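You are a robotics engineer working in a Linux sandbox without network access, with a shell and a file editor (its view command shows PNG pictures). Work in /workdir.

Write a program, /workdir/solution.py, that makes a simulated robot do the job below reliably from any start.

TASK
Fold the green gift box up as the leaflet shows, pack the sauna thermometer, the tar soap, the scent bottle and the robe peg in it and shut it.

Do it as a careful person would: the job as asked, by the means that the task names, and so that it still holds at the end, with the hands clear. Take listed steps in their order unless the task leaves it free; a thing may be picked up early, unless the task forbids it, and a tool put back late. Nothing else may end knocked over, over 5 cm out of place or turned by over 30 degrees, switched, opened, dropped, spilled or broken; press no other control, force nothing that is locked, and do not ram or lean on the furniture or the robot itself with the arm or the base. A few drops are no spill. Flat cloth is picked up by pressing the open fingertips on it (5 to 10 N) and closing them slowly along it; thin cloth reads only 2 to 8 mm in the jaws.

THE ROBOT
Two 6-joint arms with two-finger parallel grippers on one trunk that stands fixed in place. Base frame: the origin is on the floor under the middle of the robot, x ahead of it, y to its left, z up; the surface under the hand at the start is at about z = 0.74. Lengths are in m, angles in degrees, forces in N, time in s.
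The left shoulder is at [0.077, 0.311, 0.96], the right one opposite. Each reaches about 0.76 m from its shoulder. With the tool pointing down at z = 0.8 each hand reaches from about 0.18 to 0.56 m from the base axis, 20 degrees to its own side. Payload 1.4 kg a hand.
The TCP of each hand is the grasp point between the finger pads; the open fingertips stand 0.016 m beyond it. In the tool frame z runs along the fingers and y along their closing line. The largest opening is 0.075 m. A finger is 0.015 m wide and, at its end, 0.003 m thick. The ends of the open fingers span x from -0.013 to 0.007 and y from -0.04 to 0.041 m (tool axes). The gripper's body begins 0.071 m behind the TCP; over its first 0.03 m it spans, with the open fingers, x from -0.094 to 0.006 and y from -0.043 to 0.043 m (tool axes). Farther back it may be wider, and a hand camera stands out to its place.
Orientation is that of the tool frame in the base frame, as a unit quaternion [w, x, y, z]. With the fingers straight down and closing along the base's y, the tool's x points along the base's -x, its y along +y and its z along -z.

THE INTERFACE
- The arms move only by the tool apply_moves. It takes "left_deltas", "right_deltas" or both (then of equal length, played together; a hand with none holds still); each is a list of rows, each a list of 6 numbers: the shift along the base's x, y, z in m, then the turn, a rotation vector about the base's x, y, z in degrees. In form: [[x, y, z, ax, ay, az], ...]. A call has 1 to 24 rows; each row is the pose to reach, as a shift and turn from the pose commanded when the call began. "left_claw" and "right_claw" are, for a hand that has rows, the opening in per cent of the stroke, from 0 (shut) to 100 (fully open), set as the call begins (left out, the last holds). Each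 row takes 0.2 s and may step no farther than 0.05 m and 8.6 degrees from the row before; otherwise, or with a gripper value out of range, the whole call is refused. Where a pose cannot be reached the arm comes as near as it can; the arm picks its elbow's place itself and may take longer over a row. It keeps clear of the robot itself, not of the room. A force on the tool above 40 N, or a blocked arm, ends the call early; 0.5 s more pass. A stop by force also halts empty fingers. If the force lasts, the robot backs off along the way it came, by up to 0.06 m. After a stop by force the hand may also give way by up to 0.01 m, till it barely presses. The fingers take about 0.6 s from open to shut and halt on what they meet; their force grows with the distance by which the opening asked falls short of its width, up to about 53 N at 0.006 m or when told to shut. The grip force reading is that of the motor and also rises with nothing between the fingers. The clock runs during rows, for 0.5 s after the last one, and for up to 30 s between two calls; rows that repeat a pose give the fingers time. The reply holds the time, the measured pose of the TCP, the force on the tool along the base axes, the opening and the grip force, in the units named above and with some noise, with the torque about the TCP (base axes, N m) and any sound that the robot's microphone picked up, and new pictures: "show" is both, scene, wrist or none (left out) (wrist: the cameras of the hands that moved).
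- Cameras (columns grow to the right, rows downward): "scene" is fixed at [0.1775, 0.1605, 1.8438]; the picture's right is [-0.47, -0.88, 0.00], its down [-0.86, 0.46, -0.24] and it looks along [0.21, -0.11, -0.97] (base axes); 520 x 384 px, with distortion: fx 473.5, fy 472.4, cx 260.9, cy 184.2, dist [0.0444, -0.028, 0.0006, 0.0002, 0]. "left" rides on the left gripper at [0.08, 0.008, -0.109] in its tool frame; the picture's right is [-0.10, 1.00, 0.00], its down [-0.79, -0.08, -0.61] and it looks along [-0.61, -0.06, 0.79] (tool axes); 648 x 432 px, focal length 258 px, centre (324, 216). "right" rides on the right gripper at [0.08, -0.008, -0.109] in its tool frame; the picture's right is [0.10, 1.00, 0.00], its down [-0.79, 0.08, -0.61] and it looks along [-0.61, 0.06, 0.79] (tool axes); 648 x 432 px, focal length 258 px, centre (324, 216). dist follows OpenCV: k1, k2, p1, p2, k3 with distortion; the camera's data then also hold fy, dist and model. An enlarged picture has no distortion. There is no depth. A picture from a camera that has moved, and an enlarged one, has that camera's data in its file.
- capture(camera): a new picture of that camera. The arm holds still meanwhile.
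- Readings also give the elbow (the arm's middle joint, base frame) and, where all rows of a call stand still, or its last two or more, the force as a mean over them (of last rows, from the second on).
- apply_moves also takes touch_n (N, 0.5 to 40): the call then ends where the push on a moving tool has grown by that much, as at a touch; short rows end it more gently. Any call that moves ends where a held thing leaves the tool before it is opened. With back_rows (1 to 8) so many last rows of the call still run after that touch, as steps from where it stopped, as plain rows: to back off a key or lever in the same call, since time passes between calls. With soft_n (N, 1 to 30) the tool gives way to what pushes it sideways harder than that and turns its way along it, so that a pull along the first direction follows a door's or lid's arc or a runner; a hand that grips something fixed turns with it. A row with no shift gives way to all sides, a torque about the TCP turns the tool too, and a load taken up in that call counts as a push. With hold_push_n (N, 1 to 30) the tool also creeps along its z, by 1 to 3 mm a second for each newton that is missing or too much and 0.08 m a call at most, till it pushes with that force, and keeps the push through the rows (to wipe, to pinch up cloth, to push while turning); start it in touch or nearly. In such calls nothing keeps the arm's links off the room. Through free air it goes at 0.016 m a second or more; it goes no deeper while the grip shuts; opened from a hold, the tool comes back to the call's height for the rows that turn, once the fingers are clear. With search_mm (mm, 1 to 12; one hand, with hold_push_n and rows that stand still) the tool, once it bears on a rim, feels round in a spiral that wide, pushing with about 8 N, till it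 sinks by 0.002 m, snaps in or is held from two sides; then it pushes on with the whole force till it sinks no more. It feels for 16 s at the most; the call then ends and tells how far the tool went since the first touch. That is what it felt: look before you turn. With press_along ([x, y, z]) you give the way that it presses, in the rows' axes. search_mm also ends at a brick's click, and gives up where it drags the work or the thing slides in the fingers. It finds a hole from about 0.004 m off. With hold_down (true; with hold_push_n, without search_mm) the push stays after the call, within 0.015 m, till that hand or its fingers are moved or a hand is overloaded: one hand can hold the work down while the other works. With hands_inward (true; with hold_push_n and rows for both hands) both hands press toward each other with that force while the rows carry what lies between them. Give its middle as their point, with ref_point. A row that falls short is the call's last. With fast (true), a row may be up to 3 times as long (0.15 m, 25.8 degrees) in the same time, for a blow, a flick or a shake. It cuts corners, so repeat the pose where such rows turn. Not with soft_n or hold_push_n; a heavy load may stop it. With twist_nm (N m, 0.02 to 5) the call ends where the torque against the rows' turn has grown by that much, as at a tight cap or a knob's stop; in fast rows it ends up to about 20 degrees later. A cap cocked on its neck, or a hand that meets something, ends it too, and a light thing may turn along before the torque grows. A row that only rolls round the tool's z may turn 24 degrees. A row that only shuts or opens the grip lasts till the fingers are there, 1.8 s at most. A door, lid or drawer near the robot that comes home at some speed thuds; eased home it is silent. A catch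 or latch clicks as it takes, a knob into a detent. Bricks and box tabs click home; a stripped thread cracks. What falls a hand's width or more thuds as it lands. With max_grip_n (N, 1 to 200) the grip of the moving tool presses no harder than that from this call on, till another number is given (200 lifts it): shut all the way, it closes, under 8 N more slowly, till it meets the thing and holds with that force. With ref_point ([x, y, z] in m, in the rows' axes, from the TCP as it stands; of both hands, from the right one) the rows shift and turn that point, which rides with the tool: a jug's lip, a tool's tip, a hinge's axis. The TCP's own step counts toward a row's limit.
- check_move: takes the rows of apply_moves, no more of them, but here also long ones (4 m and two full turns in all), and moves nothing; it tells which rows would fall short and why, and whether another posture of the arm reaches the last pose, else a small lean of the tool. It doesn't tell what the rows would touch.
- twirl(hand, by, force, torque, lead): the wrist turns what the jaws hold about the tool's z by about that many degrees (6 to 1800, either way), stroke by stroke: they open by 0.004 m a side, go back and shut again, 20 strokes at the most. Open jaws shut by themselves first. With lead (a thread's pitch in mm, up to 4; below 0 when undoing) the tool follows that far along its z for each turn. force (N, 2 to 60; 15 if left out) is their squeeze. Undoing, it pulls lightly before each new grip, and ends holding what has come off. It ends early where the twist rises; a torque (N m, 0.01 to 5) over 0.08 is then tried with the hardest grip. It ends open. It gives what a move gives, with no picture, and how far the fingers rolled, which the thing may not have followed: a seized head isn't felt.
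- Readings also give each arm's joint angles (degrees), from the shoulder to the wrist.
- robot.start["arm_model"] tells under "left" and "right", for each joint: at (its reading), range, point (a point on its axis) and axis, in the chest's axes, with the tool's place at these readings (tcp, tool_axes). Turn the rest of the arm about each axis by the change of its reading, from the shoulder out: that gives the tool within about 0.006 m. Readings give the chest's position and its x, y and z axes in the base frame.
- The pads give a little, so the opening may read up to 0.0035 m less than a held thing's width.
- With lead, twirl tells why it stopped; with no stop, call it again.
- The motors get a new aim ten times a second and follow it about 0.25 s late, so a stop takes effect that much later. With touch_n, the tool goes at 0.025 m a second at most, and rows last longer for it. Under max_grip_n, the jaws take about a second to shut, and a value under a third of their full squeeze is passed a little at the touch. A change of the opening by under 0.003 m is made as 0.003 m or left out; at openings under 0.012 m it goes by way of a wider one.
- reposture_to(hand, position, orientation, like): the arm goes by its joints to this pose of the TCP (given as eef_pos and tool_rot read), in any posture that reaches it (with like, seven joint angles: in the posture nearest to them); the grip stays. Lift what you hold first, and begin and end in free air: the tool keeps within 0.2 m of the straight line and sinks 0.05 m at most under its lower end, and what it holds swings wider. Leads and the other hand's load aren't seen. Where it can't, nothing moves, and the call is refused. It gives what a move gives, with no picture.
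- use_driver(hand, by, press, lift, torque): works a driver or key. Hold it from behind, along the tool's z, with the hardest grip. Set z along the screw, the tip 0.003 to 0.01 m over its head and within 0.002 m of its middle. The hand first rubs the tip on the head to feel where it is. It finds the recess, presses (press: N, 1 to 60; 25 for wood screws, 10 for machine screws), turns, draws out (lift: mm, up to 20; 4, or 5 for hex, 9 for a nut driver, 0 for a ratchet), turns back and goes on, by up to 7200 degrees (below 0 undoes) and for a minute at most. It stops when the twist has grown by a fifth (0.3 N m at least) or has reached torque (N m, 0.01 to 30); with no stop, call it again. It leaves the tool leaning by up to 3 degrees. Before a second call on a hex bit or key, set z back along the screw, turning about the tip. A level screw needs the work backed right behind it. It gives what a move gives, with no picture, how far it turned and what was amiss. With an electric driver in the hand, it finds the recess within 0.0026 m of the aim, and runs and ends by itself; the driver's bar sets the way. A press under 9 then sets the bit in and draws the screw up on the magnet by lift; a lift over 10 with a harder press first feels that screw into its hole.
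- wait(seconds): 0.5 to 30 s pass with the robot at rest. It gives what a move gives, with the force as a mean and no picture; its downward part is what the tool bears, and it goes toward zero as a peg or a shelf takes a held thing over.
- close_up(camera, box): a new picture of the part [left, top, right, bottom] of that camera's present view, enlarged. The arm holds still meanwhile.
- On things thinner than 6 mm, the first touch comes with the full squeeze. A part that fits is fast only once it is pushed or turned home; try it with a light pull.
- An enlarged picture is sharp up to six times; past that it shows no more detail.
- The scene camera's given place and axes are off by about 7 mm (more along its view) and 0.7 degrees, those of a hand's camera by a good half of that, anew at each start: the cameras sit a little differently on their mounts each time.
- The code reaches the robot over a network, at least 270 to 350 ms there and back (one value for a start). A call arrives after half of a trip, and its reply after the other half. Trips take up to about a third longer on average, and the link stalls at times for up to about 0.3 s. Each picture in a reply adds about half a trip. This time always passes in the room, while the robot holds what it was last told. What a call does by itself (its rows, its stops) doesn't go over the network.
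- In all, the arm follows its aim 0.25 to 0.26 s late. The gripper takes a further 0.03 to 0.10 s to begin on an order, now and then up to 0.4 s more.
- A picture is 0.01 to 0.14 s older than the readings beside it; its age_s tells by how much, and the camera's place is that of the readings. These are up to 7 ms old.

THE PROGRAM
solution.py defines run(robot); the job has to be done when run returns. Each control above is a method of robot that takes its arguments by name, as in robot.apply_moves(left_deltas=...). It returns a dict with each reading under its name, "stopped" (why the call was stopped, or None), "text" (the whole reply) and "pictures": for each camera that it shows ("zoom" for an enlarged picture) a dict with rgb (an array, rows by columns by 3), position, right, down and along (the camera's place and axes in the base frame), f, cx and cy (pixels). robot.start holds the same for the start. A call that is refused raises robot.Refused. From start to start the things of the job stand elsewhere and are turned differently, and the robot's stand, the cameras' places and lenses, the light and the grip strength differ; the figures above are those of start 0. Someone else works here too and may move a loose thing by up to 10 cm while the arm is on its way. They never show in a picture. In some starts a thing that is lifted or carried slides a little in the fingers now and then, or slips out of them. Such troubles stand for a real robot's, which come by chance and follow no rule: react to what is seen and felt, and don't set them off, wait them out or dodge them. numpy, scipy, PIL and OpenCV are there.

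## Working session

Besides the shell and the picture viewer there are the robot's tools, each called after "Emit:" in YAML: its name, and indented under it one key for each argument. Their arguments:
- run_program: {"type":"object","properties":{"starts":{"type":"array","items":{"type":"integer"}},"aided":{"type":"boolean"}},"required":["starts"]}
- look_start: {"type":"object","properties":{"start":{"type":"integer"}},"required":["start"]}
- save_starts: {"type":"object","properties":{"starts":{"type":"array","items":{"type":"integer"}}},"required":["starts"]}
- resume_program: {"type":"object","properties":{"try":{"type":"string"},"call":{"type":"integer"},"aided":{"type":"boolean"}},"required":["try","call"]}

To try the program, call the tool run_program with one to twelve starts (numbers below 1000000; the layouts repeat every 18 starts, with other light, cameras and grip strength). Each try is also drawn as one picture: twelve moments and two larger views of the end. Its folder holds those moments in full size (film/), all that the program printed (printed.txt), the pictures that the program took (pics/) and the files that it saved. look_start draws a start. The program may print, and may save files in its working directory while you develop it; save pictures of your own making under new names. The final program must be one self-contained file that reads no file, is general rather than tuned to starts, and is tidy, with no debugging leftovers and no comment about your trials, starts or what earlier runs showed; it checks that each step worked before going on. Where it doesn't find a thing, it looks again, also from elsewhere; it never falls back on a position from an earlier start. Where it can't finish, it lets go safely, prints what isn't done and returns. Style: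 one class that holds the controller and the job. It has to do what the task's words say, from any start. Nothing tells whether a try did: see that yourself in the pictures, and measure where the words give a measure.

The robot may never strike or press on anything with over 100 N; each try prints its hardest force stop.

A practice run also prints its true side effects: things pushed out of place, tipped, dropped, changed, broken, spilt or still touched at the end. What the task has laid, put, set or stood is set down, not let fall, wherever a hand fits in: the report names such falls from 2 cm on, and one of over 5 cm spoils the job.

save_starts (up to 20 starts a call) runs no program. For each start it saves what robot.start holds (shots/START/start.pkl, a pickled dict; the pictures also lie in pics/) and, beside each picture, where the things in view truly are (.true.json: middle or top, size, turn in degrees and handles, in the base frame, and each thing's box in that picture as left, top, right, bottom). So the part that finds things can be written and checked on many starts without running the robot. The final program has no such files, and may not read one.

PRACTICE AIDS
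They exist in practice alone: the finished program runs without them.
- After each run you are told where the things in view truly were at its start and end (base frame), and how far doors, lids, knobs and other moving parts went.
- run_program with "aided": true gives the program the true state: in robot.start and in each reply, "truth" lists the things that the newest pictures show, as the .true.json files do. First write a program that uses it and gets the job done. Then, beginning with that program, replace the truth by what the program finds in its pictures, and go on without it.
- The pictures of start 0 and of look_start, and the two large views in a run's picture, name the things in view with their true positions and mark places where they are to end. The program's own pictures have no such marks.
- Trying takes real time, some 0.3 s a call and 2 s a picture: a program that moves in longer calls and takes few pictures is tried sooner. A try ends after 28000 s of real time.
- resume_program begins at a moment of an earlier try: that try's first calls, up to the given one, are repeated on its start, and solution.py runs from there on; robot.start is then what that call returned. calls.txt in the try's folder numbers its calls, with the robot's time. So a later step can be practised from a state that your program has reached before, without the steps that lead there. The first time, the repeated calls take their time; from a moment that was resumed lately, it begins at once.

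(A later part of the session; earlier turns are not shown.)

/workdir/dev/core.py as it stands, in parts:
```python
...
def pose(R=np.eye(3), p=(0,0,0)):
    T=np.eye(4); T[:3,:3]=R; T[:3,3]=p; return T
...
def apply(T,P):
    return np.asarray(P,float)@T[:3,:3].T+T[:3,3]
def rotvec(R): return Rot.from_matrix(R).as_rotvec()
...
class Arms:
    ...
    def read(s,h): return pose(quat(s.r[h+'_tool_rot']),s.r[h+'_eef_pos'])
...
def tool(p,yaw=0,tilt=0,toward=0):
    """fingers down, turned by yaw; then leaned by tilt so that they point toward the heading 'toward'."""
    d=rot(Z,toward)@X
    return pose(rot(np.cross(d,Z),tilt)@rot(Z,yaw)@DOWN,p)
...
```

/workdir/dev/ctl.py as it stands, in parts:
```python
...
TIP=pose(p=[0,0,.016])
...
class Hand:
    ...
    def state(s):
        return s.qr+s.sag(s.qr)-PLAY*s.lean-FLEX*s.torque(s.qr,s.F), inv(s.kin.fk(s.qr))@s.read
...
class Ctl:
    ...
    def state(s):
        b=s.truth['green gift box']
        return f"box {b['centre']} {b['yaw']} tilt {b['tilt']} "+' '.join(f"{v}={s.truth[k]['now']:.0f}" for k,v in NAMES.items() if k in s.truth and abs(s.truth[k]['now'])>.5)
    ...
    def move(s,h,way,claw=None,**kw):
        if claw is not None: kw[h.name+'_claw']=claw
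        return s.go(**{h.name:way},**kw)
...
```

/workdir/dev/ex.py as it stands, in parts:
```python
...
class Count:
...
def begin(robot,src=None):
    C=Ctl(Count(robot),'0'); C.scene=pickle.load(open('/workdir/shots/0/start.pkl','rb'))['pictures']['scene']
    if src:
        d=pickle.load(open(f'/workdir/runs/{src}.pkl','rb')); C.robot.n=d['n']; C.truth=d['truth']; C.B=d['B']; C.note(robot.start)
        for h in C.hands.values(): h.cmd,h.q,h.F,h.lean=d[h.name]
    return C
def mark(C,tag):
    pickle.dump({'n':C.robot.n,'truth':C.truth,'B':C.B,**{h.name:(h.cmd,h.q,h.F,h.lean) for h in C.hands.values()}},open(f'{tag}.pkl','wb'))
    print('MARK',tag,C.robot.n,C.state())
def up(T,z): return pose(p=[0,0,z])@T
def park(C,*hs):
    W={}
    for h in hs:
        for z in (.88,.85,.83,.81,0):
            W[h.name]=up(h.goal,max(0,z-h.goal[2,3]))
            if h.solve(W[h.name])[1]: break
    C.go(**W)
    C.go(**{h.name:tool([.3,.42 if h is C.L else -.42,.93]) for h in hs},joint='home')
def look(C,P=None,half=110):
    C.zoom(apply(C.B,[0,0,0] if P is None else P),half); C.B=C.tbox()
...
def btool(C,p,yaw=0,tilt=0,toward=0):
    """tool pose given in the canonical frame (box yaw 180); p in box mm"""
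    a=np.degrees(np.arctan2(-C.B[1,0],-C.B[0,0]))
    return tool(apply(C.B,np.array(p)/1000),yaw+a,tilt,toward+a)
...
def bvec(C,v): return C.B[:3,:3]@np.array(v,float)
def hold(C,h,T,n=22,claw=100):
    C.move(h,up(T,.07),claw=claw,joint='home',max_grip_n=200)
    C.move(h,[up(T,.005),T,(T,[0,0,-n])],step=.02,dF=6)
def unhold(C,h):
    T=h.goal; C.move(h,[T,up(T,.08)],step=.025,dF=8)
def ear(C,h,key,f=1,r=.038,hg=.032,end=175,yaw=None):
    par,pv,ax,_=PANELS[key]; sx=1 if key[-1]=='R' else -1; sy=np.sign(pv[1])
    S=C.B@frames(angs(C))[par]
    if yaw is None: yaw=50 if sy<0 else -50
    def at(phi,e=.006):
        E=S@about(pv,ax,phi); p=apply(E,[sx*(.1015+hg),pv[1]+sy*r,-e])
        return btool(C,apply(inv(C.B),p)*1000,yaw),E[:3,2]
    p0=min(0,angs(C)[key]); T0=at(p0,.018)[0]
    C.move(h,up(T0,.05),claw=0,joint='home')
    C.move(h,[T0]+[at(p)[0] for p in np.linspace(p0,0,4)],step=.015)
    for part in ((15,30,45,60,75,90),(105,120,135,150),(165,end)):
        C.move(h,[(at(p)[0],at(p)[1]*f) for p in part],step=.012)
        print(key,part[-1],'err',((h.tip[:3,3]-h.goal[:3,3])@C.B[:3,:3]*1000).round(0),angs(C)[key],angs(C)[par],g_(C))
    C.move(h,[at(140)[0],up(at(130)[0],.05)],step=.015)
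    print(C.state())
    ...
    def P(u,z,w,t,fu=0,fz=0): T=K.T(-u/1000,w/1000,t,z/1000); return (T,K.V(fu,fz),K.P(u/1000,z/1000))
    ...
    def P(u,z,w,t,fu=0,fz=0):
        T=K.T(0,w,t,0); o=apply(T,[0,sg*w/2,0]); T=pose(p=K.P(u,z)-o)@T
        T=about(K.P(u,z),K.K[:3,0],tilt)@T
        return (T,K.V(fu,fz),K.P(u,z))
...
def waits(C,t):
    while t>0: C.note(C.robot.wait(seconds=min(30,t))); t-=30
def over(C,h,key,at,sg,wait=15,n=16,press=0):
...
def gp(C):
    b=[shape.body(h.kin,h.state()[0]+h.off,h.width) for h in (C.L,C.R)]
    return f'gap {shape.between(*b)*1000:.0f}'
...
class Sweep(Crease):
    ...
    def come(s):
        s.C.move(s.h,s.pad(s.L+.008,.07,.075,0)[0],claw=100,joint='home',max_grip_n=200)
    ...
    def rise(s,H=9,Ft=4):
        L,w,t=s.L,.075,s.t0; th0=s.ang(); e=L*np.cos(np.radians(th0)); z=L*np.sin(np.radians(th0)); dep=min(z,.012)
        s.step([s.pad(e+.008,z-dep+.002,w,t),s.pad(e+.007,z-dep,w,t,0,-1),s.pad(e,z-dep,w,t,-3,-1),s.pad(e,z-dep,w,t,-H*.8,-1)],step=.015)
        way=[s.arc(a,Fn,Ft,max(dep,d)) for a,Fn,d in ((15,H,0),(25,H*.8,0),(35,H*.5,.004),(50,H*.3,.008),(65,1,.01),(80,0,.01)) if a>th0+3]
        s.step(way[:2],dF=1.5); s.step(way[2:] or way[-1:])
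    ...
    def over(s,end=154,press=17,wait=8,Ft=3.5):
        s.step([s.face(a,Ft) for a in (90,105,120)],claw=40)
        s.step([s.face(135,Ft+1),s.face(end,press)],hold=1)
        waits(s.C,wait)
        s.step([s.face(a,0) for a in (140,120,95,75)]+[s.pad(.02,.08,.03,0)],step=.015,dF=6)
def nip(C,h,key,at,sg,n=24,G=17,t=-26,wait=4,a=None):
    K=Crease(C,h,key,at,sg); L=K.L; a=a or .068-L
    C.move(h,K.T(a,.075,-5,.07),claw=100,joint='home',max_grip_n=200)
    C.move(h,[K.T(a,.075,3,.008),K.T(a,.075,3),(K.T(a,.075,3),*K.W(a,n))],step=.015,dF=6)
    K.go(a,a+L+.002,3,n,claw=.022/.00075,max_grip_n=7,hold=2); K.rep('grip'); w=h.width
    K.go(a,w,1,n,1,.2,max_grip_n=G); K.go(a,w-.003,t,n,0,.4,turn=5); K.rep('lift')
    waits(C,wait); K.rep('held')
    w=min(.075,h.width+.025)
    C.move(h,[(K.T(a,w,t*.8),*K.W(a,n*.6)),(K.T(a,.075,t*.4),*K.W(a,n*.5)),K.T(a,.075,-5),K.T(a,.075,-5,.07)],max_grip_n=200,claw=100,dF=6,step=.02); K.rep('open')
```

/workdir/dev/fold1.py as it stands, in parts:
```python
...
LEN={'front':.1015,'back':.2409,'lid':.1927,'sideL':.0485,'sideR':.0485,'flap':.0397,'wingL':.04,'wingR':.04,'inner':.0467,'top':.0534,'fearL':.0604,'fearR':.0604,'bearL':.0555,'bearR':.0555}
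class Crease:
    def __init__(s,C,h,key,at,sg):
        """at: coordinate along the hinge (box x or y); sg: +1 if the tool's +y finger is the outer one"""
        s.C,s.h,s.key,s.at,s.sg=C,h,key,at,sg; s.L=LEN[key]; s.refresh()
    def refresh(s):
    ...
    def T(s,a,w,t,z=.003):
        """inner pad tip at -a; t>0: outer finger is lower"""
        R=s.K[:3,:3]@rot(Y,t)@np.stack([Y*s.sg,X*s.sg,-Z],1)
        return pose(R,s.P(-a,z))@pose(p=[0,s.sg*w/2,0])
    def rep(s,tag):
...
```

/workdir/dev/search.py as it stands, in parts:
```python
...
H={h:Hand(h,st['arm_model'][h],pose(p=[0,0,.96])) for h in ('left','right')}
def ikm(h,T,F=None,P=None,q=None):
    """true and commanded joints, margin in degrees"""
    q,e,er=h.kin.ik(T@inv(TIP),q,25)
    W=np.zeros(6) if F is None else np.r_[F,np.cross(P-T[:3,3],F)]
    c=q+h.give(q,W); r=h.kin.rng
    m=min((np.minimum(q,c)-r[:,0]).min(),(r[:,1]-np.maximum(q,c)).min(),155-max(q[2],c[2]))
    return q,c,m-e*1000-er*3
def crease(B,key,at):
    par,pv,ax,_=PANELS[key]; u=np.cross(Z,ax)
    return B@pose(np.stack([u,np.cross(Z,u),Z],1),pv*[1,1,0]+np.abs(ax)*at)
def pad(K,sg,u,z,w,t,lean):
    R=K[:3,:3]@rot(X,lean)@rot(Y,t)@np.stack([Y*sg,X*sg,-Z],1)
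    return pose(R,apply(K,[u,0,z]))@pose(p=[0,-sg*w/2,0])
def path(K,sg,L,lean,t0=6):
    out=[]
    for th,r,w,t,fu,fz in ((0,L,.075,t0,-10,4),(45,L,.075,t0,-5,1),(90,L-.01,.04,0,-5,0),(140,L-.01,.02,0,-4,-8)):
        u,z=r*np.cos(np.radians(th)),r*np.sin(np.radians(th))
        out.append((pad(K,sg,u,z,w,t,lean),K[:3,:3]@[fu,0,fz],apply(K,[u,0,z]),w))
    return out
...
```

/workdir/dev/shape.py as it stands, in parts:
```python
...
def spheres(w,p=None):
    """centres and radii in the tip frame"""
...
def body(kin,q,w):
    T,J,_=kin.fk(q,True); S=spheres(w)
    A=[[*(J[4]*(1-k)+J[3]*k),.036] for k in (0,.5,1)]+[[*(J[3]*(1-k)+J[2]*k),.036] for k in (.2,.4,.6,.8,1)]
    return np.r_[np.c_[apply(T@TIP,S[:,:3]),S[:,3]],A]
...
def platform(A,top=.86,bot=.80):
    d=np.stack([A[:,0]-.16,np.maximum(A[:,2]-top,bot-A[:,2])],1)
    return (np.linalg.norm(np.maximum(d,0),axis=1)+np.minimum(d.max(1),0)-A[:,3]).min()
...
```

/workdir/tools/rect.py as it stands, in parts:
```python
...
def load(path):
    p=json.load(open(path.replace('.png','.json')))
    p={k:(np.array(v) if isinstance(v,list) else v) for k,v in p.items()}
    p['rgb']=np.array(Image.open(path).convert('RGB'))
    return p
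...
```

Emit:
resume_program:
  try: "049_start0"
  call: 40
  aided: true

```text
start 0: the program crashed; ended at 123 s after 11 calls; force stops 0; side effects: none; picture: runs/050_start0/film.png
truly, at the start (base frame, m): green gift box middle [0.347, 0.009, 0.741], turned -166.0 degrees; sauna thermometer middle [0.52, 0.206, 0.752], turned 115.0 degrees; green gift box inside top [0.348, 0.008, 0.743], turned -166.0 degrees; tar soap middle [0.466, 0.365, 0.752], turned -55.0 degrees; scent bottle middle [0.255, -0.38, 0.752], turned -120.0 degrees; robe peg middle [0.385, -0.379, 0.755], turned 104.0 degrees; green gift box lid middle [0.396, -0.191, 0.741], turned to 0.0 degrees (shut 90.0, open 0.0); green gift box right lid wing middle [0.285, -0.222, 0.741], turned to 0.0 degrees (shut 90.0, open 0.0); green gift box back wall middle [0.372, -0.094, 0.741], turned to -0.0 degrees (shut 90.0, open 0.0); green gift box right back ear middle [0.25, -0.123, 0.741], turned to 0.0 degrees (shut 90.0, open 0.0); green gift box lid flap middle [0.419, -0.284, 0.741], turned to 0.0 degrees (shut 90.0, open 0.0); green gift box left lid wing middle [0.509, -0.167, 0.741], turned to 0.0 degrees (shut 90.0, open 0.0); green gift box left back ear middle [0.494, -0.063, 0.741], turned to 0.0 degrees (shut 90.0, open 0.0); green gift box right side middle [0.225, -0.021, 0.741], turned to 0.0 degrees (shut 90.0, open 0.0); green gift box left side middle [0.469, 0.039, 0.741], turned to 0.0 degrees (shut 90.0, open 0.0); green gift box front wall middle [0.322, 0.112, 0.741], turned to -0.0 degrees (shut 90.0, open 0.0)
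truly, at the end (base frame, m): green gift box middle [0.379, 0.046, 0.742], turned 173.0 degrees; sauna thermometer middle [0.528, 0.21, 0.752], turned 117.0 degrees; green gift box inside top [0.379, 0.045, 0.743], turned 173.0 degrees; tar soap middle [0.466, 0.365, 0.752], turned -55.0 degrees; scent bottle middle [0.255, -0.38, 0.752], turned -120.0 degrees; robe peg middle [0.385, -0.379, 0.755], turned 104.0 degrees; green gift box right side middle [0.254, 0.061, 0.742], turned to 0.1 degrees (shut 90.0, open 0.0); green gift box right front ear middle [0.268, 0.168, 0.742], turned to 0.0 degrees (shut 90.0, open 0.0); green gift box right back ear middle [0.242, -0.043, 0.742], turned to 0.1 degrees (shut 90.0, open 0.0); green gift box front wall middle [0.392, 0.151, 0.742], turned to 0.1 degrees (shut 90.0, open 0.0); green gift box wall top middle [0.395, 0.178, 0.742], turned to 0.1 degrees (shut 90.0, open 0.0); green gift box inner wall middle [0.399, 0.205, 0.742], turned to 0.0 degrees (shut 90.0, open 0.0); green gift box back wall middle [0.367, -0.059, 0.742], turned to -0.0 degrees (shut 90.0, open 0.0); green gift box left side middle [0.48, 0.034, 0.766], turned to 89.6 degrees (shut 90.0, open 0.0); green gift box right lid wing middle [0.239, -0.148, 0.742], turned to 0.1 degrees (shut 90.0, open 0.0); green gift box left front ear middle [0.507, 0.135, 0.765], turned to -30.2 degrees (shut 90.0, open 0.0)
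truly, parts that move: green gift box lid turns from 90 (shut) to 0 (open) degrees: 0 at the start, -0.1 to 0 on the way, 0 at the end; green gift box right lid wing turns from 90 (shut) to 0 (open) degrees: 0 at the start, 0 to 0.1 on the way, 0.1 at the end; green gift box back wall turns from 90 (shut) to 0 (open) degrees: -0 at the start, -0 to 0.1 on the way, -0 at the end; green gift box right back ear turns from 90 (shut) to 0 (open) degrees: 0 at the start, 0 to 0.1 on the way, 0.1 at the end; green gift box lid flap turns from 90 (shut) to 0 (open) degrees: 0 at the start, 0 to 0.1 on the way, 0.1 at the end; green gift box left lid wing turns from 90 (shut) to 0 (open) degrees: 0 at the start, 0 to 0.2 on the way, 0.2 at the end; green gift box left back ear turns from 90 (shut) to 0 (open) degrees: 0 at the start, -71.8 to 0 on the way, -38.6 at the end; green gift box right side turns from 90 (shut) to 0 (open) degrees: 0 at the start, 0 to 0.1 on the way, 0.1 at the end
shift err [-3.  1. -0.] 0.0023
box [0.379, 0.046, 0.742] 173.0 tilt 0 sideL=90 fearL=-30 bearL=-39
MARK shift 49 box [0.379, 0.046, 0.742] 173.0 tilt 0 sideL=90 fearL=-30 bearL=-39
   TEXT ["left hand out of reach, approached as far as the arm can: row 9 (row 9: the arm would meet the robot's body; short by 0.011 m and 3.0 degrees)"]
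out of reach
```

```bash
cd /workdir; cut -c1-160 runs/050_start0/printed.txt | head -16
```

```text
shift err [-3.  1. -0.] 0.0023
box [0.379, 0.046, 0.742] 173.0 tilt 0 sideL=90 fearL=-30 bearL=-39
MARK shift 49 box [0.379, 0.046, 0.742] 173.0 tilt 0 sideL=90 fearL=-30 bearL=-39
   TEXT ["left hand out of reach, approached as far as the arm can: row 9 (row 9: the arm would meet the robot's body; short by 0.011 m and 3.0 degrees)"]
out of reach
```

```bash
cd /workdir; cat > solution.py <<'E'
import sys; sys.path.insert(0,'/workdir/dev')
from ex import *
import re
def run(robot):
    C=begin(robot,'050_start0/shift'); L,R=C.L,C.R; rng=np.random.default_rng(1); out=[]
    def row(h,T):
        T=T@inv(TIP); return np.r_[T[:3,3]-h.cmd[:3,3],np.degrees(rotvec(T[:3,:3]@h.cmd[:3,:3].T))].tolist()
    for i in range(500):
        h=L
        while True:
            T=tool([.15,rng.uniform(-.05,.3),rng.uniform(.66,.80)],rng.uniform(-100,100),rng.uniform(0,1)**2*30,rng.uniform(-180,180))
            a=[pose(p=[x,0,0])@T for x in (.2,0)]
            if all(h.kin.ik(T@inv(TIP))[1]<.001 for T in a): break
        t=robot.check_move(left_deltas=[row(h,T) for T in a])['text']; out.append((a,t))
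        if i<3: print(t)
    pickle.dump(out,open('plat.pkl','wb'))
E
```

```text
(no output)
```

Emit:
resume_program:
  try: "050_start0"
  call: 49

```text
start 0: the program ran to its end; ended at 289 s after 500 calls; force stops 0; side effects: none; picture: runs/051_start0/film.png
truly, at the start (base frame, m): green gift box middle [0.347, 0.009, 0.741], turned -166.0 degrees; sauna thermometer middle [0.52, 0.206, 0.752], turned 115.0 degrees; green gift box inside top [0.348, 0.008, 0.743], turned -166.0 degrees; tar soap middle [0.466, 0.365, 0.752], turned -55.0 degrees; scent bottle middle [0.255, -0.38, 0.752], turned -120.0 degrees; robe peg middle [0.385, -0.379, 0.755], turned 104.0 degrees; green gift box lid middle [0.396, -0.191, 0.741], turned to 0.0 degrees (shut 90.0, open 0.0); green gift box right lid wing middle [0.285, -0.222, 0.741], turned to 0.0 degrees (shut 90.0, open 0.0); green gift box back wall middle [0.372, -0.094, 0.741], turned to -0.0 degrees (shut 90.0, open 0.0); green gift box right back ear middle [0.25, -0.123, 0.741], turned to 0.0 degrees (shut 90.0, open 0.0); green gift box lid flap middle [0.419, -0.284, 0.741], turned to 0.0 degrees (shut 90.0, open 0.0); green gift box left lid wing middle [0.509, -0.167, 0.741], turned to 0.0 degrees (shut 90.0, open 0.0); green gift box left back ear middle [0.494, -0.063, 0.741], turned to 0.0 degrees (shut 90.0, open 0.0); green gift box right side middle [0.225, -0.021, 0.741], turned to 0.0 degrees (shut 90.0, open 0.0); green gift box left side middle [0.469, 0.039, 0.741], turned to 0.0 degrees (shut 90.0, open 0.0); green gift box front wall middle [0.322, 0.112, 0.741], turned to -0.0 degrees (shut 90.0, open 0.0)
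truly, at the end (base frame, m): green gift box middle [0.379, 0.046, 0.742], turned 173.0 degrees; sauna thermometer middle [0.528, 0.21, 0.752], turned 117.0 degrees; green gift box inside top [0.379, 0.045, 0.743], turned 173.0 degrees; tar soap middle [0.466, 0.365, 0.752], turned -55.0 degrees; scent bottle middle [0.255, -0.38, 0.752], turned -120.0 degrees; robe peg middle [0.385, -0.379, 0.755], turned 104.0 degrees; green gift box lid flap middle [0.343, -0.254, 0.742], turned to 0.1 degrees (shut 90.0, open 0.0); green gift box inner wall middle [0.399, 0.205, 0.742], turned to 0.0 degrees (shut 90.0, open 0.0); green gift box right front ear middle [0.268, 0.168, 0.742], turned to 0.0 degrees (shut 90.0, open 0.0); green gift box wall top middle [0.395, 0.178, 0.742], turned to 0.1 degrees (shut 90.0, open 0.0); green gift box lid middle [0.354, -0.159, 0.741], turned to 0.0 degrees (shut 90.0, open 0.0); green gift box right lid wing middle [0.239, -0.148, 0.742], turned to 0.1 degrees (shut 90.0, open 0.0); green gift box front wall middle [0.392, 0.151, 0.742], turned to 0.1 degrees (shut 90.0, open 0.0); green gift box left lid wing middle [0.469, -0.175, 0.742], turned to 0.2 degrees (shut 90.0, open 0.0); green gift box left front ear middle [0.507, 0.135, 0.765], turned to -30.2 degrees (shut 90.0, open 0.0); green gift box right side middle [0.254, 0.061, 0.742], turned to 0.1 degrees (shut 90.0, open 0.0)
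truly, parts that move: green gift box lid turns from 90 (shut) to 0 (open) degrees: 0 at the start, 0 to 0 on the way, 0 at the end; green gift box right lid wing turns from 90 (shut) to 0 (open) degrees: 0 at the start, 0 to 0.1 on the way, 0.1 at the end; green gift box back wall turns from 90 (shut) to 0 (open) degrees: -0 at the start, -0 to 0.1 on the way, -0 at the end; green gift box right back ear turns from 90 (shut) to 0 (open) degrees: 0 at the start, 0 to 0.1 on the way, 0.1 at the end; green gift box lid flap turns from 90 (shut) to 0 (open) degrees: 0 at the start, 0 to 0.1 on the way, 0.1 at the end; green gift box left lid wing turns from 90 (shut) to 0 (open) degrees: 0 at the start, 0 to 0.2 on the way, 0.2 at the end; green gift box left back ear turns from 90 (shut) to 0 (open) degrees: 0 at the start, -38.6 to 0 on the way, -38.6 at the end; green gift box right side turns from 90 (shut) to 0 (open) degrees: 0 at the start, 0 to 0.1 on the way, 0.1 at the end
left hand would fall short: row 2 (row 2: the arm would meet the robot's body; short by 0.072 m and 0.0 degrees; no clear posture reaches the last pose from here)
left hand would fall short: row 2 (row 2: the arm would meet the robot's body; short by 0.025 m and 0.0 degrees; no clear posture reaches the last pose from here)
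left hand would fall short: row 2 (row 2: the arm would meet the robot's body; short by 0.113 m and 0.0 degrees; no clear posture reaches the last pose from here)
```

```bash
cd /workdir; cat > /tmp/t.py <<'E'
import sys; sys.path.insert(0,'/workdir/dev')
from shape import *
import re,collections
st=pickle.load(open('/workdir/shots/0/start.pkl','rb'))
K=Kin(st['arm_model']['left'],pose(p=[0,0,.96]))
n=len(spheres(.0375)); lab=['fing']*(n-12-3-5)+['body']*0
S=spheres(.0375); lab=['fing' if r<.013 and z>-.07 else 'body' if abs(r-.018)<1e-6 else 'motor' if abs(r-.034)<1e-6 else 'cam' if abs(r-.022)<1e-6 else 'brk' for x,y,z,r in S]+['w5','wm','w4']+['fore']*5
D=[]
for a,t in pickle.load(open('/workdir/runs/051_start0/plat.pkl','rb')):
    m=re.search(r"row 2 \(row 2: the arm would meet the robot's body; short by ([\d.]+) m and ([\d.]+)",t)
    if 'row 1' in t or not m: continue
    T=pose(p=[float(m.group(1)),0,0])@a[1]; q=K.ik(T@inv(TIP))[0]; D.append((T,q))
print(len(D)); pickle.dump(D,open('/workdir/dev/plat.pkl','wb'))
for top,bot in ((.85,.80),(.86,.80),(.87,.82),(.88,.82)):
  cnt=collections.defaultdict(list)
  for T,q in D:
    A=body(K,q,.0375); d=np.stack([A[:,0]-.16,np.maximum(A[:,2]-top,bot-A[:,2])],1)
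    d=np.linalg.norm(np.maximum(d,0),axis=1)+np.minimum(d.max(1),0)-A[:,3]; cnt[lab[d.argmin()]].append(d.min()*1000)
  print(top,bot,{k:(len(v),np.percentile(v,[0,10,50,90,100]).round().astype(int).tolist()) for k,v in cnt.items()})
E
python3 /tmp/t.py
```

```text
497
0.85 0.8 {'cam': (280, [-24, -17, -4, 1, 44]), 'fing': (95, [2, 5, 8, 10, 33]), 'body': (111, [-16, -11, -3, 6, 21]), 'brk': (2, [-6, -6, -5, -4, -4]), 'motor': (9, [0, 0, 2, 6, 11])}
0.86 0.8 {'cam': (299, [-24, -18, -6, 0, 34]), 'fing': (72, [0, 4, 7, 9, 32]), 'body': (115, [-16, -11, -3, 5, 9]), 'brk': (2, [-6, -6, -5, -4, -4]), 'motor': (9, [0, 0, 2, 6, 11])}
0.87 0.82 {'cam': (324, [-27, -19, -5, 6, 24]), 'fing': (37, [0, 4, 7, 10, 32]), 'body': (117, [-14, -10, -2, 6, 11]), 'w4': (1, [3, 3, 3, 3, 3]), 'motor': (17, [0, 0, 2, 7, 13]), 'brk': (1, [3, 3, 3, 3, 3])}
0.88 0.82 {'cam': (350, [-35, -22, -6, 6, 24]), 'fing': (18, [0, 4, 7, 11, 11]), 'body': (110, [-14, -10, -3, 5, 11]), 'w4': (1, [-3, -3, -3, -3, -3]), 'motor': (17, [0, 0, 2, 7, 13]), 'brk': (1, [3, 3, 3, 3, 3])}
```

```bash
cd /workdir; cat > /tmp/t.py <<'E'
import sys; sys.path.insert(0,'/workdir/dev')
from search import *
c=pickle.load(open('/workdir/dev/cal_0.pkl','rb')); print(c['left'][0],c['left'][2],c['right'][0],c['right'][2])
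h=H['left']; B=pose(rot(Z,173),[.379,.046,.74])
for hand,sg,at in (('left',-1,-.03),('left',-1,-.06),('left',1,-.03),('right',1,.03),('right',-1,.03)):
 h=H[hand]
 for lean in (-10,0,10):
  K=crease(B,'sideR',at); T=pad(K,sg,.0555,0,.075,3,lean); P=apply(K,[-.02,0,0])
  q,cq,m=ikm(h,T,np.array([0,0,-24.]),P); cq=cq-c[hand][0]
  Tc=h.kin.fk(cq)@TIP
  print(hand,sg,at,lean,round(m),round(platform(body(h.kin,q,.075),.86)*1000),round(platform(body(h.kin,cq,.075),.86)*1000),(Tc[:3,3]-T[:3,3]).round(3),np.degrees(rotvec(Tc[:3,:3]@T[:3,:3].T)).round())
E
python3 /tmp/t.py
```

```text
[ 0.2308  0.3359  0.1289 -1.7281  2.4734  0.6363] [-0.0061 -0.0034  0.0034] [ 0.323   0.3778 -0.0398  1.0977  0.7437 -1.752 ] [ 0.0071 -0.0001 -0.0002]
left -1 -0.03 -10 37 27 0 [-0.052 -0.007 -0.038] [-6. 15.  1.]
left -1 -0.03 0 28 29 -5 [-0.063  0.019 -0.028] [ 0. 16.  1.]
left -1 -0.03 10 19 31 -10 [-0.075  0.044 -0.023] [ 6. 17.  1.]
left -1 -0.06 -10 31 31 2 [-0.054 -0.009 -0.034] [-6. 15.  1.]
left -1 -0.06 0 22 33 -3 [-0.065  0.016 -0.025] [-0. 16.  1.]
left -1 -0.06 10 15 35 -12 [-0.078  0.039 -0.02 ] [ 5. 17.  1.]
left 1 -0.03 -10 -38 29 -10 [-0.073  0.046 -0.02 ] [  6.  17. -10.]
left 1 -0.03 0 -17 38 -12 [-0.082  0.065 -0.023] [12. 16. -5.]
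left 1 -0.03 10 0 42 -16 [-0.088  0.076 -0.029] [17. 17. -0.]
right 1 0.03 -10 46 32 0 [-0.055 -0.045 -0.046] [-7. 13. -3.]
right 1 0.03 0 47 33 13 [-0.042 -0.013 -0.052] [ 0. 11. -3.]
right 1 0.03 10 31 35 29 [-0.03   0.018 -0.064] [ 7.  9. -3.]
right -1 0.03 -10 -127 -1 -37 [-0.083 -0.105 -0.048] [-17.  11.  32.]
right -1 0.03 0 -134 -5 -29 [-0.069 -0.079 -0.041] [-11.  13.  34.]
right -1 0.03 10 -143 -8 -22 [-0.056 -0.048 -0.039] [-4. 15. 35.]
```

```bash
cd /workdir; python3 - <<'E'
s=open('dev/fold1.py').read()
s=s.replace("R=s.K[:3,:3]@rot(Y,t)@np.stack([Y*s.sg,X*s.sg,-Z],1)\n        return pose(R,s.P(-a,z))","R=s.K[:3,:3]@rot(Y,t)@rot(X,s.lean)@np.stack([Y*s.sg,X*s.sg,-Z],1)\n        return pose(R,s.P(-a,z+.007*abs(np.sin(np.radians(s.lean)))))").replace("s.L=LEN[key];","s.L=LEN[key]; s.lean=0;")
open('dev/fold1.py','w').write(s)
s=open('dev/ex.py').read()
s=s.replace("wait=4,a=None):\n    K=Crease(C,h,key,at,sg); L=K.L;","wait=4,a=None,lean=0):\n    K=Crease(C,h,key,at,sg); K.lean=lean; L=K.L;")
open('dev/ex.py','w').write(s)
E
cat > solution.py <<'E'
import sys; sys.path.insert(0,'/workdir/dev')
from ex import *
def run(robot):
    C=begin(robot,'050_start0/shift'); L,R=C.L,C.R
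    nip(C,R,'sideR',.03,1,lean=6,n=22); park(C,R); look(C); mark(C,'nip')
    Th=tool(apply(C.B,[-.044,.01,.003]),45,29,122)
    hold(C,R,Th,n=20,claw=0); look(C); print(C.state())
    S=Sweep(C,L,R,'sideR',-.01,-1,10,Th,N=20,t0=8); S.come(); S.rise(); S.over(); print(C.state())
    unhold(C,R); park(C,L,R); look(C); mark(C,'near')
    hold(C,R,btool(C,[0,185,3],0),n=15)
    ear(C,L,'fearL',f=.7)
    ear(C,L,'fearR',f=.7)
    unhold(C,R); park(C,L,R); look(C); mark(C,'fears')
    hold(C,L,btool(C,[0,-160,3],-90,20,-90),n=15)
    ear(C,R,'bearL',f=.7)
    ear(C,R,'bearR',f=.7)
    unhold(C,L); park(C,L,R); look(C); mark(C,'ears')
E
```

```text
(no output)
```

Emit:
resume_program:
  try: "050_start0"
  call: 49
  aided: true

```text
start 0: the program crashed; ended at 192 s after 27 calls; force stops 0; side effects: wj box lid is still touched; picture: runs/052_start0/film.png
truly, at the start (base frame, m): green gift box middle [0.347, 0.009, 0.741], turned -166.0 degrees; sauna thermometer middle [0.52, 0.206, 0.752], turned 115.0 degrees; green gift box inside top [0.348, 0.008, 0.743], turned -166.0 degrees; tar soap middle [0.466, 0.365, 0.752], turned -55.0 degrees; scent bottle middle [0.255, -0.38, 0.752], turned -120.0 degrees; robe peg middle [0.385, -0.379, 0.755], turned 104.0 degrees; green gift box lid middle [0.396, -0.191, 0.741], turned to 0.0 degrees (shut 90.0, open 0.0); green gift box right lid wing middle [0.285, -0.222, 0.741], turned to 0.0 degrees (shut 90.0, open 0.0); green gift box back wall middle [0.372, -0.094, 0.741], turned to -0.0 degrees (shut 90.0, open 0.0); green gift box right back ear middle [0.25, -0.123, 0.741], turned to 0.0 degrees (shut 90.0, open 0.0); green gift box lid flap middle [0.419, -0.284, 0.741], turned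 to 0.0 degrees (shut 90.0, open 0.0); green gift box left lid wing middle [0.509, -0.167, 0.741], turned to 0.0 degrees (shut 90.0, open 0.0); green gift box left back ear middle [0.494, -0.063, 0.741], turned to 0.0 degrees (shut 90.0, open 0.0); green gift box right side middle [0.225, -0.021, 0.741], turned to 0.0 degrees (shut 90.0, open 0.0); green gift box left side middle [0.469, 0.039, 0.741], turned to 0.0 degrees (shut 90.0, open 0.0); green gift box front wall middle [0.322, 0.112, 0.741], turned to -0.0 degrees (shut 90.0, open 0.0)
truly, at the end (base frame, m): green gift box middle [0.377, 0.048, 0.741], turned 173.0 degrees; sauna thermometer middle [0.529, 0.211, 0.752], turned 118.0 degrees; green gift box inside top [0.377, 0.046, 0.743], turned 173.0 degrees; tar soap middle [0.466, 0.365, 0.752], turned -55.0 degrees; scent bottle middle [0.255, -0.38, 0.752], turned -120.0 degrees; robe peg middle [0.385, -0.379, 0.755], turned 104.0 degrees; green gift box lid middle [0.353, -0.157, 0.741], turned to 0.1 degrees (shut 90.0, open 0.0); green gift box back wall middle [0.365, -0.057, 0.741], turned to -0.1 degrees (shut 90.0, open 0.0); green gift box right lid wing middle [0.238, -0.147, 0.741], turned to 0.1 degrees (shut 90.0, open 0.0); green gift box lid flap middle [0.342, -0.253, 0.742], turned to 0.1 degrees (shut 90.0, open 0.0); green gift box left lid wing middle [0.467, -0.174, 0.742], turned to 0.2 degrees (shut 90.0, open 0.0); green gift box right back ear middle [0.249, -0.036, 0.767], turned to -41.6 degrees (shut 90.0, open 0.0); green gift box left back ear middle [0.486, -0.066, 0.763], turned to -36.7 degrees (shut 90.0, open 0.0); green gift box right side middle [0.278, 0.059, 0.766], turned to 94.4 degrees (shut 90.0, open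 0.0); green gift box left side middle [0.482, 0.035, 0.765], turned to 81.6 degrees (shut 90.0, open 0.0); green gift box front wall middle [0.39, 0.153, 0.742], turned to 0.1 degrees (shut 90.0, open 0.0)
truly, parts that move: green gift box lid turns from 90 (shut) to 0 (open) degrees: 0 at the start, -0.1 to 0.1 on the way, 0.1 at the end; green gift box right lid wing turns from 90 (shut) to 0 (open) degrees: 0 at the start, 0 to 0.1 on the way, 0.1 at the end; green gift box back wall turns from 90 (shut) to 0 (open) degrees: -0 at the start, -0.1 to 0.1 on the way, -0.1 at the end; green gift box right back ear turns from 90 (shut) to 0 (open) degrees: 0 at the start, -74.8 to 0.3 on the way, -41.6 at the end; green gift box lid flap turns from 90 (shut) to 0 (open) degrees: 0 at the start, 0 to 0.1 on the way, 0.1 at the end; green gift box left lid wing turns from 90 (shut) to 0 (open) degrees: 0 at the start, 0 to 0.2 on the way, 0.2 at the end; green gift box left back ear turns from 90 (shut) to 0 (open) degrees: 0 at the start, -38.6 to 0 on the way, -36.7 at the end; green gift box right side turns from 90 (shut) to 0 (open) degrees: 0 at the start, 0 to 159.7 on the way, 94.4 at the end
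grip     th   0.1 w 72.5 g 4 in -17.8,3.1 out 54.7,0.7 t 1.9 F 0,24 M 0.54 box 0
lift     th  39.6 w 59.3 g 6 in -11.0,4.2 out 41.4,31.9 t -27.8 F 2,21 M 0.69 box 1
held     th  14.0 w 59.3 g 6 in -11.0,4.2 out 41.4,31.9 t -27.8 F 2,21 M 0.69 box 4
open     th  14.0 w 74.5 g 0 in -17.1,70.1 out 57.1,77.0 t -5.4 F -0,-2 M -0.03 box 3
MARK nip 59 box [0.376, 0.048, 0.741] 173.0 tilt 0 sideR=14 sideL=90 fearL=-30 bearL=-39
box [0.376, 0.048, 0.741] 173.0 tilt 0 sideR=14 sideL=82 fearL=-30 bearL=-38
tip 48,2.6 e 1,1 th 14 F [11.  4.] box [1. 0.] gap 73
tip 41,19.1 e 1,2 th 36 F [ 6. -3.] box [1. 0.] gap 70
tip 12,38.2 e 3,1 th 78 F [6. 1.] box [1. 0.] gap 42
tip -12,36.8 e 6,-0 th 112 F [9. 3.] box [1. 0.] gap 37
tip -26,23.2 e 8,2 th 147 F [10. 17.] box [1. 0.] gap 19
tip 19,83.1 e -1,2 th 94 F [-0. -2.] box [1. 0.] gap 70
box [0.377, 0.048, 0.741] 173.0 tilt 0 sideR=94 sideL=82 fearR=-42 fearL=-30 bearR=-42 bearL=-37
MARK near 74 box [0.377, 0.048, 0.741] 173.0 tilt 0 sideR=94 sideL=82 fearR=-42 fearL=-30 bearR=-42 bearL=-37
Traceback (most recent call last):
  File "solution.py", line 11, in run
    ear(C,L,'fearL',f=.7)
    ~~~^^^^^^^^^^^^^^^^^^
  File "/workdir/dev/ex.py", line 80, in ear
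    C.move(h,up(T0,.05),claw=0,joint='home')
    ~~~~~~^^^^^^^^^^^^^^^^^^^^^^^^^^^^^^^^^^
  File "/workdir/dev/ctl.py", line 128, in move
    return s.go(**{h.name:way},**kw)
           ~~~~^^^^^^^^^^^^^^^^^^^^^
  File "/workdir/dev/ctl.py", line 109, in go
    if not q1[h][1]: raise RuntimeError(f'unreachable {h.name} {q1[h][0]}')
                     ^^^^^^^^^^^^^^^^^^^^^^^^^^^^^^^^^^^^^^^^^^^^^^^^^^^^^^
RuntimeError: unreachable left [14.8644 77.521  13.9813 88.     89.9979 58.199 ]
```

```bash
cd /workdir; cut -c1-160 runs/052_start0/printed.txt | head -16
```

```text
grip     th   0.1 w 72.5 g 4 in -17.8,3.1 out 54.7,0.7 t 1.9 F 0,24 M 0.54 box 0
lift     th  39.6 w 59.3 g 6 in -11.0,4.2 out 41.4,31.9 t -27.8 F 2,21 M 0.69 box 1
held     th  14.0 w 59.3 g 6 in -11.0,4.2 out 41.4,31.9 t -27.8 F 2,21 M 0.69 box 4
open     th  14.0 w 74.5 g 0 in -17.1,70.1 out 57.1,77.0 t -5.4 F -0,-2 M -0.03 box 3
MARK nip 59 box [0.376, 0.048, 0.741] 173.0 tilt 0 sideR=14 sideL=90 fearL=-30 bearL=-39
box [0.376, 0.048, 0.741] 173.0 tilt 0 sideR=14 sideL=82 fearL=-30 bearL=-38
tip 48,2.6 e 1,1 th 14 F [11.  4.] box [1. 0.] gap 73
tip 41,19.1 e 1,2 th 36 F [ 6. -3.] box [1. 0.] gap 70
tip 12,38.2 e 3,1 th 78 F [6. 1.] box [1. 0.] gap 42
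tip -12,36.8 e 6,-0 th 112 F [9. 3.] box [1. 0.] gap 37
tip -26,23.2 e 8,2 th 147 F [10. 17.] box [1. 0.] gap 19
tip 19,83.1 e -1,2 th 94 F [-0. -2.] box [1. 0.] gap 70
box [0.377, 0.048, 0.741] 173.0 tilt 0 sideR=94 sideL=82 fearR=-42 fearL=-30 bearR=-42 bearL=-37
MARK near 74 box [0.377, 0.048, 0.741] 173.0 tilt 0 sideR=94 sideL=82 fearR=-42 fearL=-30 bearR=-42 bearL=-37
Traceback (most recent call last):
```

```bash
cd /workdir
python3 - <<'E'
s=open('dev/ex.py').read()
s=s.replace("def ear(C,h,key,f=1,r=.038,hg=.032,end=175,yaw=None):","def ear(C,h,key,f=1,r=.038,hg=.032,end=175,yaw=None,tilt=0,tw=0,wait=0):")
s=s.replace("return btool(C,apply(inv(C.B),p)*1000,yaw),E[:3,2]","return btool(C,apply(inv(C.B),p)*1000,yaw,tilt,tw),E[:3,2]")
s=s.replace("    C.move(h,up(T0,.05),claw=0,joint='home')\n    C.move(h,[T0]+","    C.move(h,up(T0,.04),claw=0,joint='home')\n    C.move(h,[T0]+")
s=s.replace("    C.move(h,[at(140)[0],up(at(130)[0],.05)],step=.015)","    waits(C,wait); C.move(h,[at(140)[0],up(at(130)[0],.04)],step=.015)")
s+='''
def nudge(C,h,key,y,yaw,tilt=0,tw=0,to=97):
    s=1 if key=='sideR' else -1
    def at(u,z): return btool(C,[s*(101.5+u),y,z],yaw,tilt,tw)
    C.move(h,at(25,75),claw=0,joint='home')
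    u=6+48*np.cos(np.radians(to))
    C.move(h,[at(25,38),at(12,38),(at(u,38),bvec(C,[-s*1.5,0,0])),(at(u,38),bvec(C,[-s*1.5,0,0]))],step=.01); print('nudge',A(C,key),gp(C))
    C.move(h,[at(20,38),at(20,75)],step=.015); print(C.state())
'''
open('dev/ex.py','w').write(s)
E
cat > solution.py <<'E'
import sys; sys.path.insert(0,'/workdir/dev')
from ex import *
def run(robot):
    C=begin(robot,'052_start0/near'); L,R=C.L,C.R
    hold(C,R,btool(C,[0,185,3],0),n=15)
    ear(C,L,'fearL',f=.7,tilt=15,tw=-10,wait=2,end=170)
    ear(C,L,'fearR',f=.7,wait=2,end=170)
    unhold(C,R); park(C,L,R); look(C); mark(C,'fears')
    hold(C,L,btool(C,[0,-160,3],-90,20,-90),n=15)
    ear(C,R,'bearL',f=.7,tilt=15,tw=25,wait=2,end=170)
    ear(C,R,'bearR',f=.7,wait=2,end=170); mark(C,'bears')
    nudge(C,R,'sideR',50,70)
    nudge(C,R,'sideL',50,70,20,70)
    unhold(C,L); park(C,L,R); look(C); mark(C,'ears')
    nip(C,L,'top',.022,1,wait=0); park(C,L); look(C); mark(C,'lift')
E
```

```text
(no output)
```

Emit:
resume_program:
  try: "052_start0"
  call: 74
  aided: true

```text
start 0: the program ran to its end; ended at 309 s after 55 calls; force stops 0; side effects: none; picture: runs/053_start0/film.png
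truly, at the start (base frame, m): green gift box middle [0.347, 0.009, 0.741], turned -166.0 degrees; sauna thermometer middle [0.52, 0.206, 0.752], turned 115.0 degrees; green gift box inside top [0.348, 0.008, 0.743], turned -166.0 degrees; tar soap middle [0.466, 0.365, 0.752], turned -55.0 degrees; scent bottle middle [0.255, -0.38, 0.752], turned -120.0 degrees; robe peg middle [0.385, -0.379, 0.755], turned 104.0 degrees; green gift box lid middle [0.396, -0.191, 0.741], turned to 0.0 degrees (shut 90.0, open 0.0); green gift box right lid wing middle [0.285, -0.222, 0.741], turned to 0.0 degrees (shut 90.0, open 0.0); green gift box back wall middle [0.372, -0.094, 0.741], turned to -0.0 degrees (shut 90.0, open 0.0); green gift box right back ear middle [0.25, -0.123, 0.741], turned to 0.0 degrees (shut 90.0, open 0.0); green gift box lid flap middle [0.419, -0.284, 0.741], turned to 0.0 degrees (shut 90.0, open 0.0); green gift box left lid wing middle [0.509, -0.167, 0.741], turned to 0.0 degrees (shut 90.0, open 0.0); green gift box left back ear middle [0.494, -0.063, 0.741], turned to 0.0 degrees (shut 90.0, open 0.0); green gift box right side middle [0.225, -0.021, 0.741], turned to 0.0 degrees (shut 90.0, open 0.0); green gift box left side middle [0.469, 0.039, 0.741], turned to 0.0 degrees (shut 90.0, open 0.0); green gift box front wall middle [0.322, 0.112, 0.741], turned to -0.0 degrees (shut 90.0, open 0.0)
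truly, at the end (base frame, m): green gift box middle [0.378, 0.047, 0.742], turned 173.0 degrees; sauna thermometer middle [0.529, 0.211, 0.752], turned 118.0 degrees; green gift box inside top [0.378, 0.045, 0.743], turned 173.0 degrees; tar soap middle [0.466, 0.365, 0.752], turned -55.0 degrees; scent bottle middle [0.255, -0.38, 0.752], turned -120.0 degrees; robe peg middle [0.385, -0.379, 0.755], turned 104.0 degrees; green gift box lid flap middle [0.342, -0.253, 0.742], turned to 0.4 degrees (shut 90.0, open 0.0); green gift box inner wall middle [0.397, 0.206, 0.745], turned to 8.2 degrees (shut 90.0, open 0.0); green gift box right front ear middle [0.287, 0.166, 0.765], turned to 4.5 degrees (shut 90.0, open 0.0); green gift box wall top middle [0.394, 0.179, 0.742], turned to 0.8 degrees (shut 90.0, open 0.0); green gift box lid middle [0.354, -0.158, 0.741], turned to 0.0 degrees (shut 90.0, open 0.0); green gift box right lid wing middle [0.239, -0.147, 0.742], turned to 0.2 degrees (shut 90.0, open 0.0); green gift box front wall middle [0.391, 0.152, 0.742], turned to -0.0 degrees (shut 90.0, open 0.0); green gift box left lid wing middle [0.468, -0.174, 0.742], turned to 0.2 degrees (shut 90.0, open 0.0); green gift box left front ear middle [0.458, 0.114, 0.764], turned to 93.9 degrees (shut 90.0, open 0.0); green gift box right side middle [0.272, 0.06, 0.765], turned to 76.2 degrees (shut 90.0, open 0.0)
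truly, parts that move: green gift box lid turns from 90 (shut) to 0 (open) degrees: 0 at the start, -0.2 to 3.1 on the way, 0 at the end; green gift box right lid wing turns from 90 (shut) to 0 (open) degrees: 0 at the start, 0 to 0.2 on the way, 0.2 at the end; green gift box back wall turns from 90 (shut) to 0 (open) degrees: -0 at the start, -4 to 2.4 on the way, -0 at the end; green gift box right back ear turns from 90 (shut) to 0 (open) degrees: 0 at the start, -74.8 to 24.5 on the way, 4.4 at the end; green gift box lid flap turns from 90 (shut) to 0 (open) degrees: 0 at the start, 0 to 0.4 on the way, 0.4 at the end; green gift box left lid wing turns from 90 (shut) to 0 (open) degrees: 0 at the start, 0 to 0.2 on the way, 0.2 at the end; green gift box left back ear turns from 90 (shut) to 0 (open) degrees: 0 at the start, -38.6 to 160.2 on the way, 90.5 at the end; green gift box right side turns from 90 (shut) to 0 (open) degrees: 0 at the start, 0 to 159.7 on the way, 76.2 at the end
fearL 90 err [-15. -19.   5.] 36.1 100.4 gap 132
fearL 150 err [-2. -9. -1.] 142.2 83.8 gap 96
fearL 170 err [ 1. -6. -1.] 165.3 81.6 gap 88
box [0.377, 0.047, 0.742] 173.0 tilt 0 sideR=94 sideL=82 fearR=-42 fearL=95 bearR=-42 bearL=-37
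fearR 90 err [ 23. -24.   2.] 24.9 109.1 gap 148
fearR 150 err [ 25. -32.  -0.] 25.0 107.4 gap 120
fearR 170 err [ 22. -28.   0.] 24.2 103.2 gap 120
box [0.378, 0.046, 0.742] 173.0 tilt 0 front=-1 inner=3 sideR=100 sideL=82 fearR=4 fearL=95 bearR=-41 bearL=-37
MARK fears 94 box [0.378, 0.046, 0.742] 173.0 tilt 0 front=-1 inner=1 sideR=95 sideL=82 fearR=4 fearL=94 bearR=-41 bearL=-37
bearL 90 err [-5.  1.  1.] 87.8 92.0 gap 110
bearL 150 err [-2.  3.  0.] 142.1 82.9 gap 80
bearL 170 err [ 0.  3. -1.] 160.2 78.7 gap 77
box [0.378, 0.046, 0.742] 173.0 tilt 0 sideR=95 sideL=78 fearR=4 fearL=94 bearR=-41 bearL=91
bearR 90 err [25. 25.  3.] 24.3 102.6 gap 119
bearR 150 err [22. 51. -3.] 23.9 101.2 gap 105
bearR 170 err [20. 40. -4.] 24.5 99.9 gap 107
box [0.379, 0.047, 0.742] 173.0 tilt 0 back=-1 lid=2 sideR=99 sideL=78 fearR=3 fearL=94 bearR=6 bearL=91
MARK bears 110 box [0.379, 0.047, 0.742] 173.0 tilt 0 back=-1 lid=2 sideR=99 sideL=78 fearR=3 fearL=94 bearR=6 bearL=91
nudge sideR=104 gap 60
box [0.379, 0.047, 0.742] 173.0 tilt 0 back=-1 lid=2 sideR=95 sideL=78 fearR=3 fearL=94 bearR=4 bearL=91
nudge sideL=92 gap 82
box [0.378, 0.047, 0.742] 173.0 tilt 0 sideR=95 sideL=92 fearR=3 fearL=94 bearR=4 bearL=91
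MARK ears 120 box [0.378, 0.047, 0.742] 173.0 tilt 0 sideR=95 sideL=92 fearR=3 fearL=94 bearR=4 bearL=91
grip     th   0.3 w 72.5 g 6 in -12.8,2.5 out 59.7,0.0 t 1.9 F 0,25 M 0.42 box 1
lift     th  11.8 w 60.8 g 6 in -8.8,4.5 out 45.5,31.9 t -26.8 F 0,23 M 0.65 box 1
held     th  11.8 w 60.8 g 6 in -8.8,4.5 out 45.5,31.9 t -26.8 F 0,23 M 0.65 box 1
open     th   0.8 w 74.9 g 0 in -14.4,71.4 out 60.2,77.9 t -5.0 F 0,-0 M -0.04 box 0
MARK lift 129 box [0.378, 0.047, 0.742] 173.0 tilt 0 top=1 inner=8 sideR=76 sideL=92 fearR=4 fearL=94 bearR=4 bearL=90
```

```bash
cd /workdir; cut -c1-160 runs/053_start0/printed.txt | head -12
```

```text
fearL 90 err [-15. -19.   5.] 36.1 100.4 gap 132
fearL 150 err [-2. -9. -1.] 142.2 83.8 gap 96
fearL 170 err [ 1. -6. -1.] 165.3 81.6 gap 88
box [0.377, 0.047, 0.742] 173.0 tilt 0 sideR=94 sideL=82 fearR=-42 fearL=95 bearR=-42 bearL=-37
fearR 90 err [ 23. -24.   2.] 24.9 109.1 gap 148
fearR 150 err [ 25. -32.  -0.] 25.0 107.4 gap 120
fearR 170 err [ 22. -28.   0.] 24.2 103.2 gap 120
box [0.378, 0.046, 0.742] 173.0 tilt 0 front=-1 inner=3 sideR=100 sideL=82 fearR=4 fearL=95 bearR=-41 bearL=-37
MARK fears 94 box [0.378, 0.046, 0.742] 173.0 tilt 0 front=-1 inner=1 sideR=95 sideL=82 fearR=4 fearL=94 bearR=-41 bearL=-37
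bearL 90 err [-5.  1.  1.] 87.8 92.0 gap 110
bearL 150 err [-2.  3.  0.] 142.1 82.9 gap 80
bearL 170 err [ 0.  3. -1.] 160.2 78.7 gap 77
```

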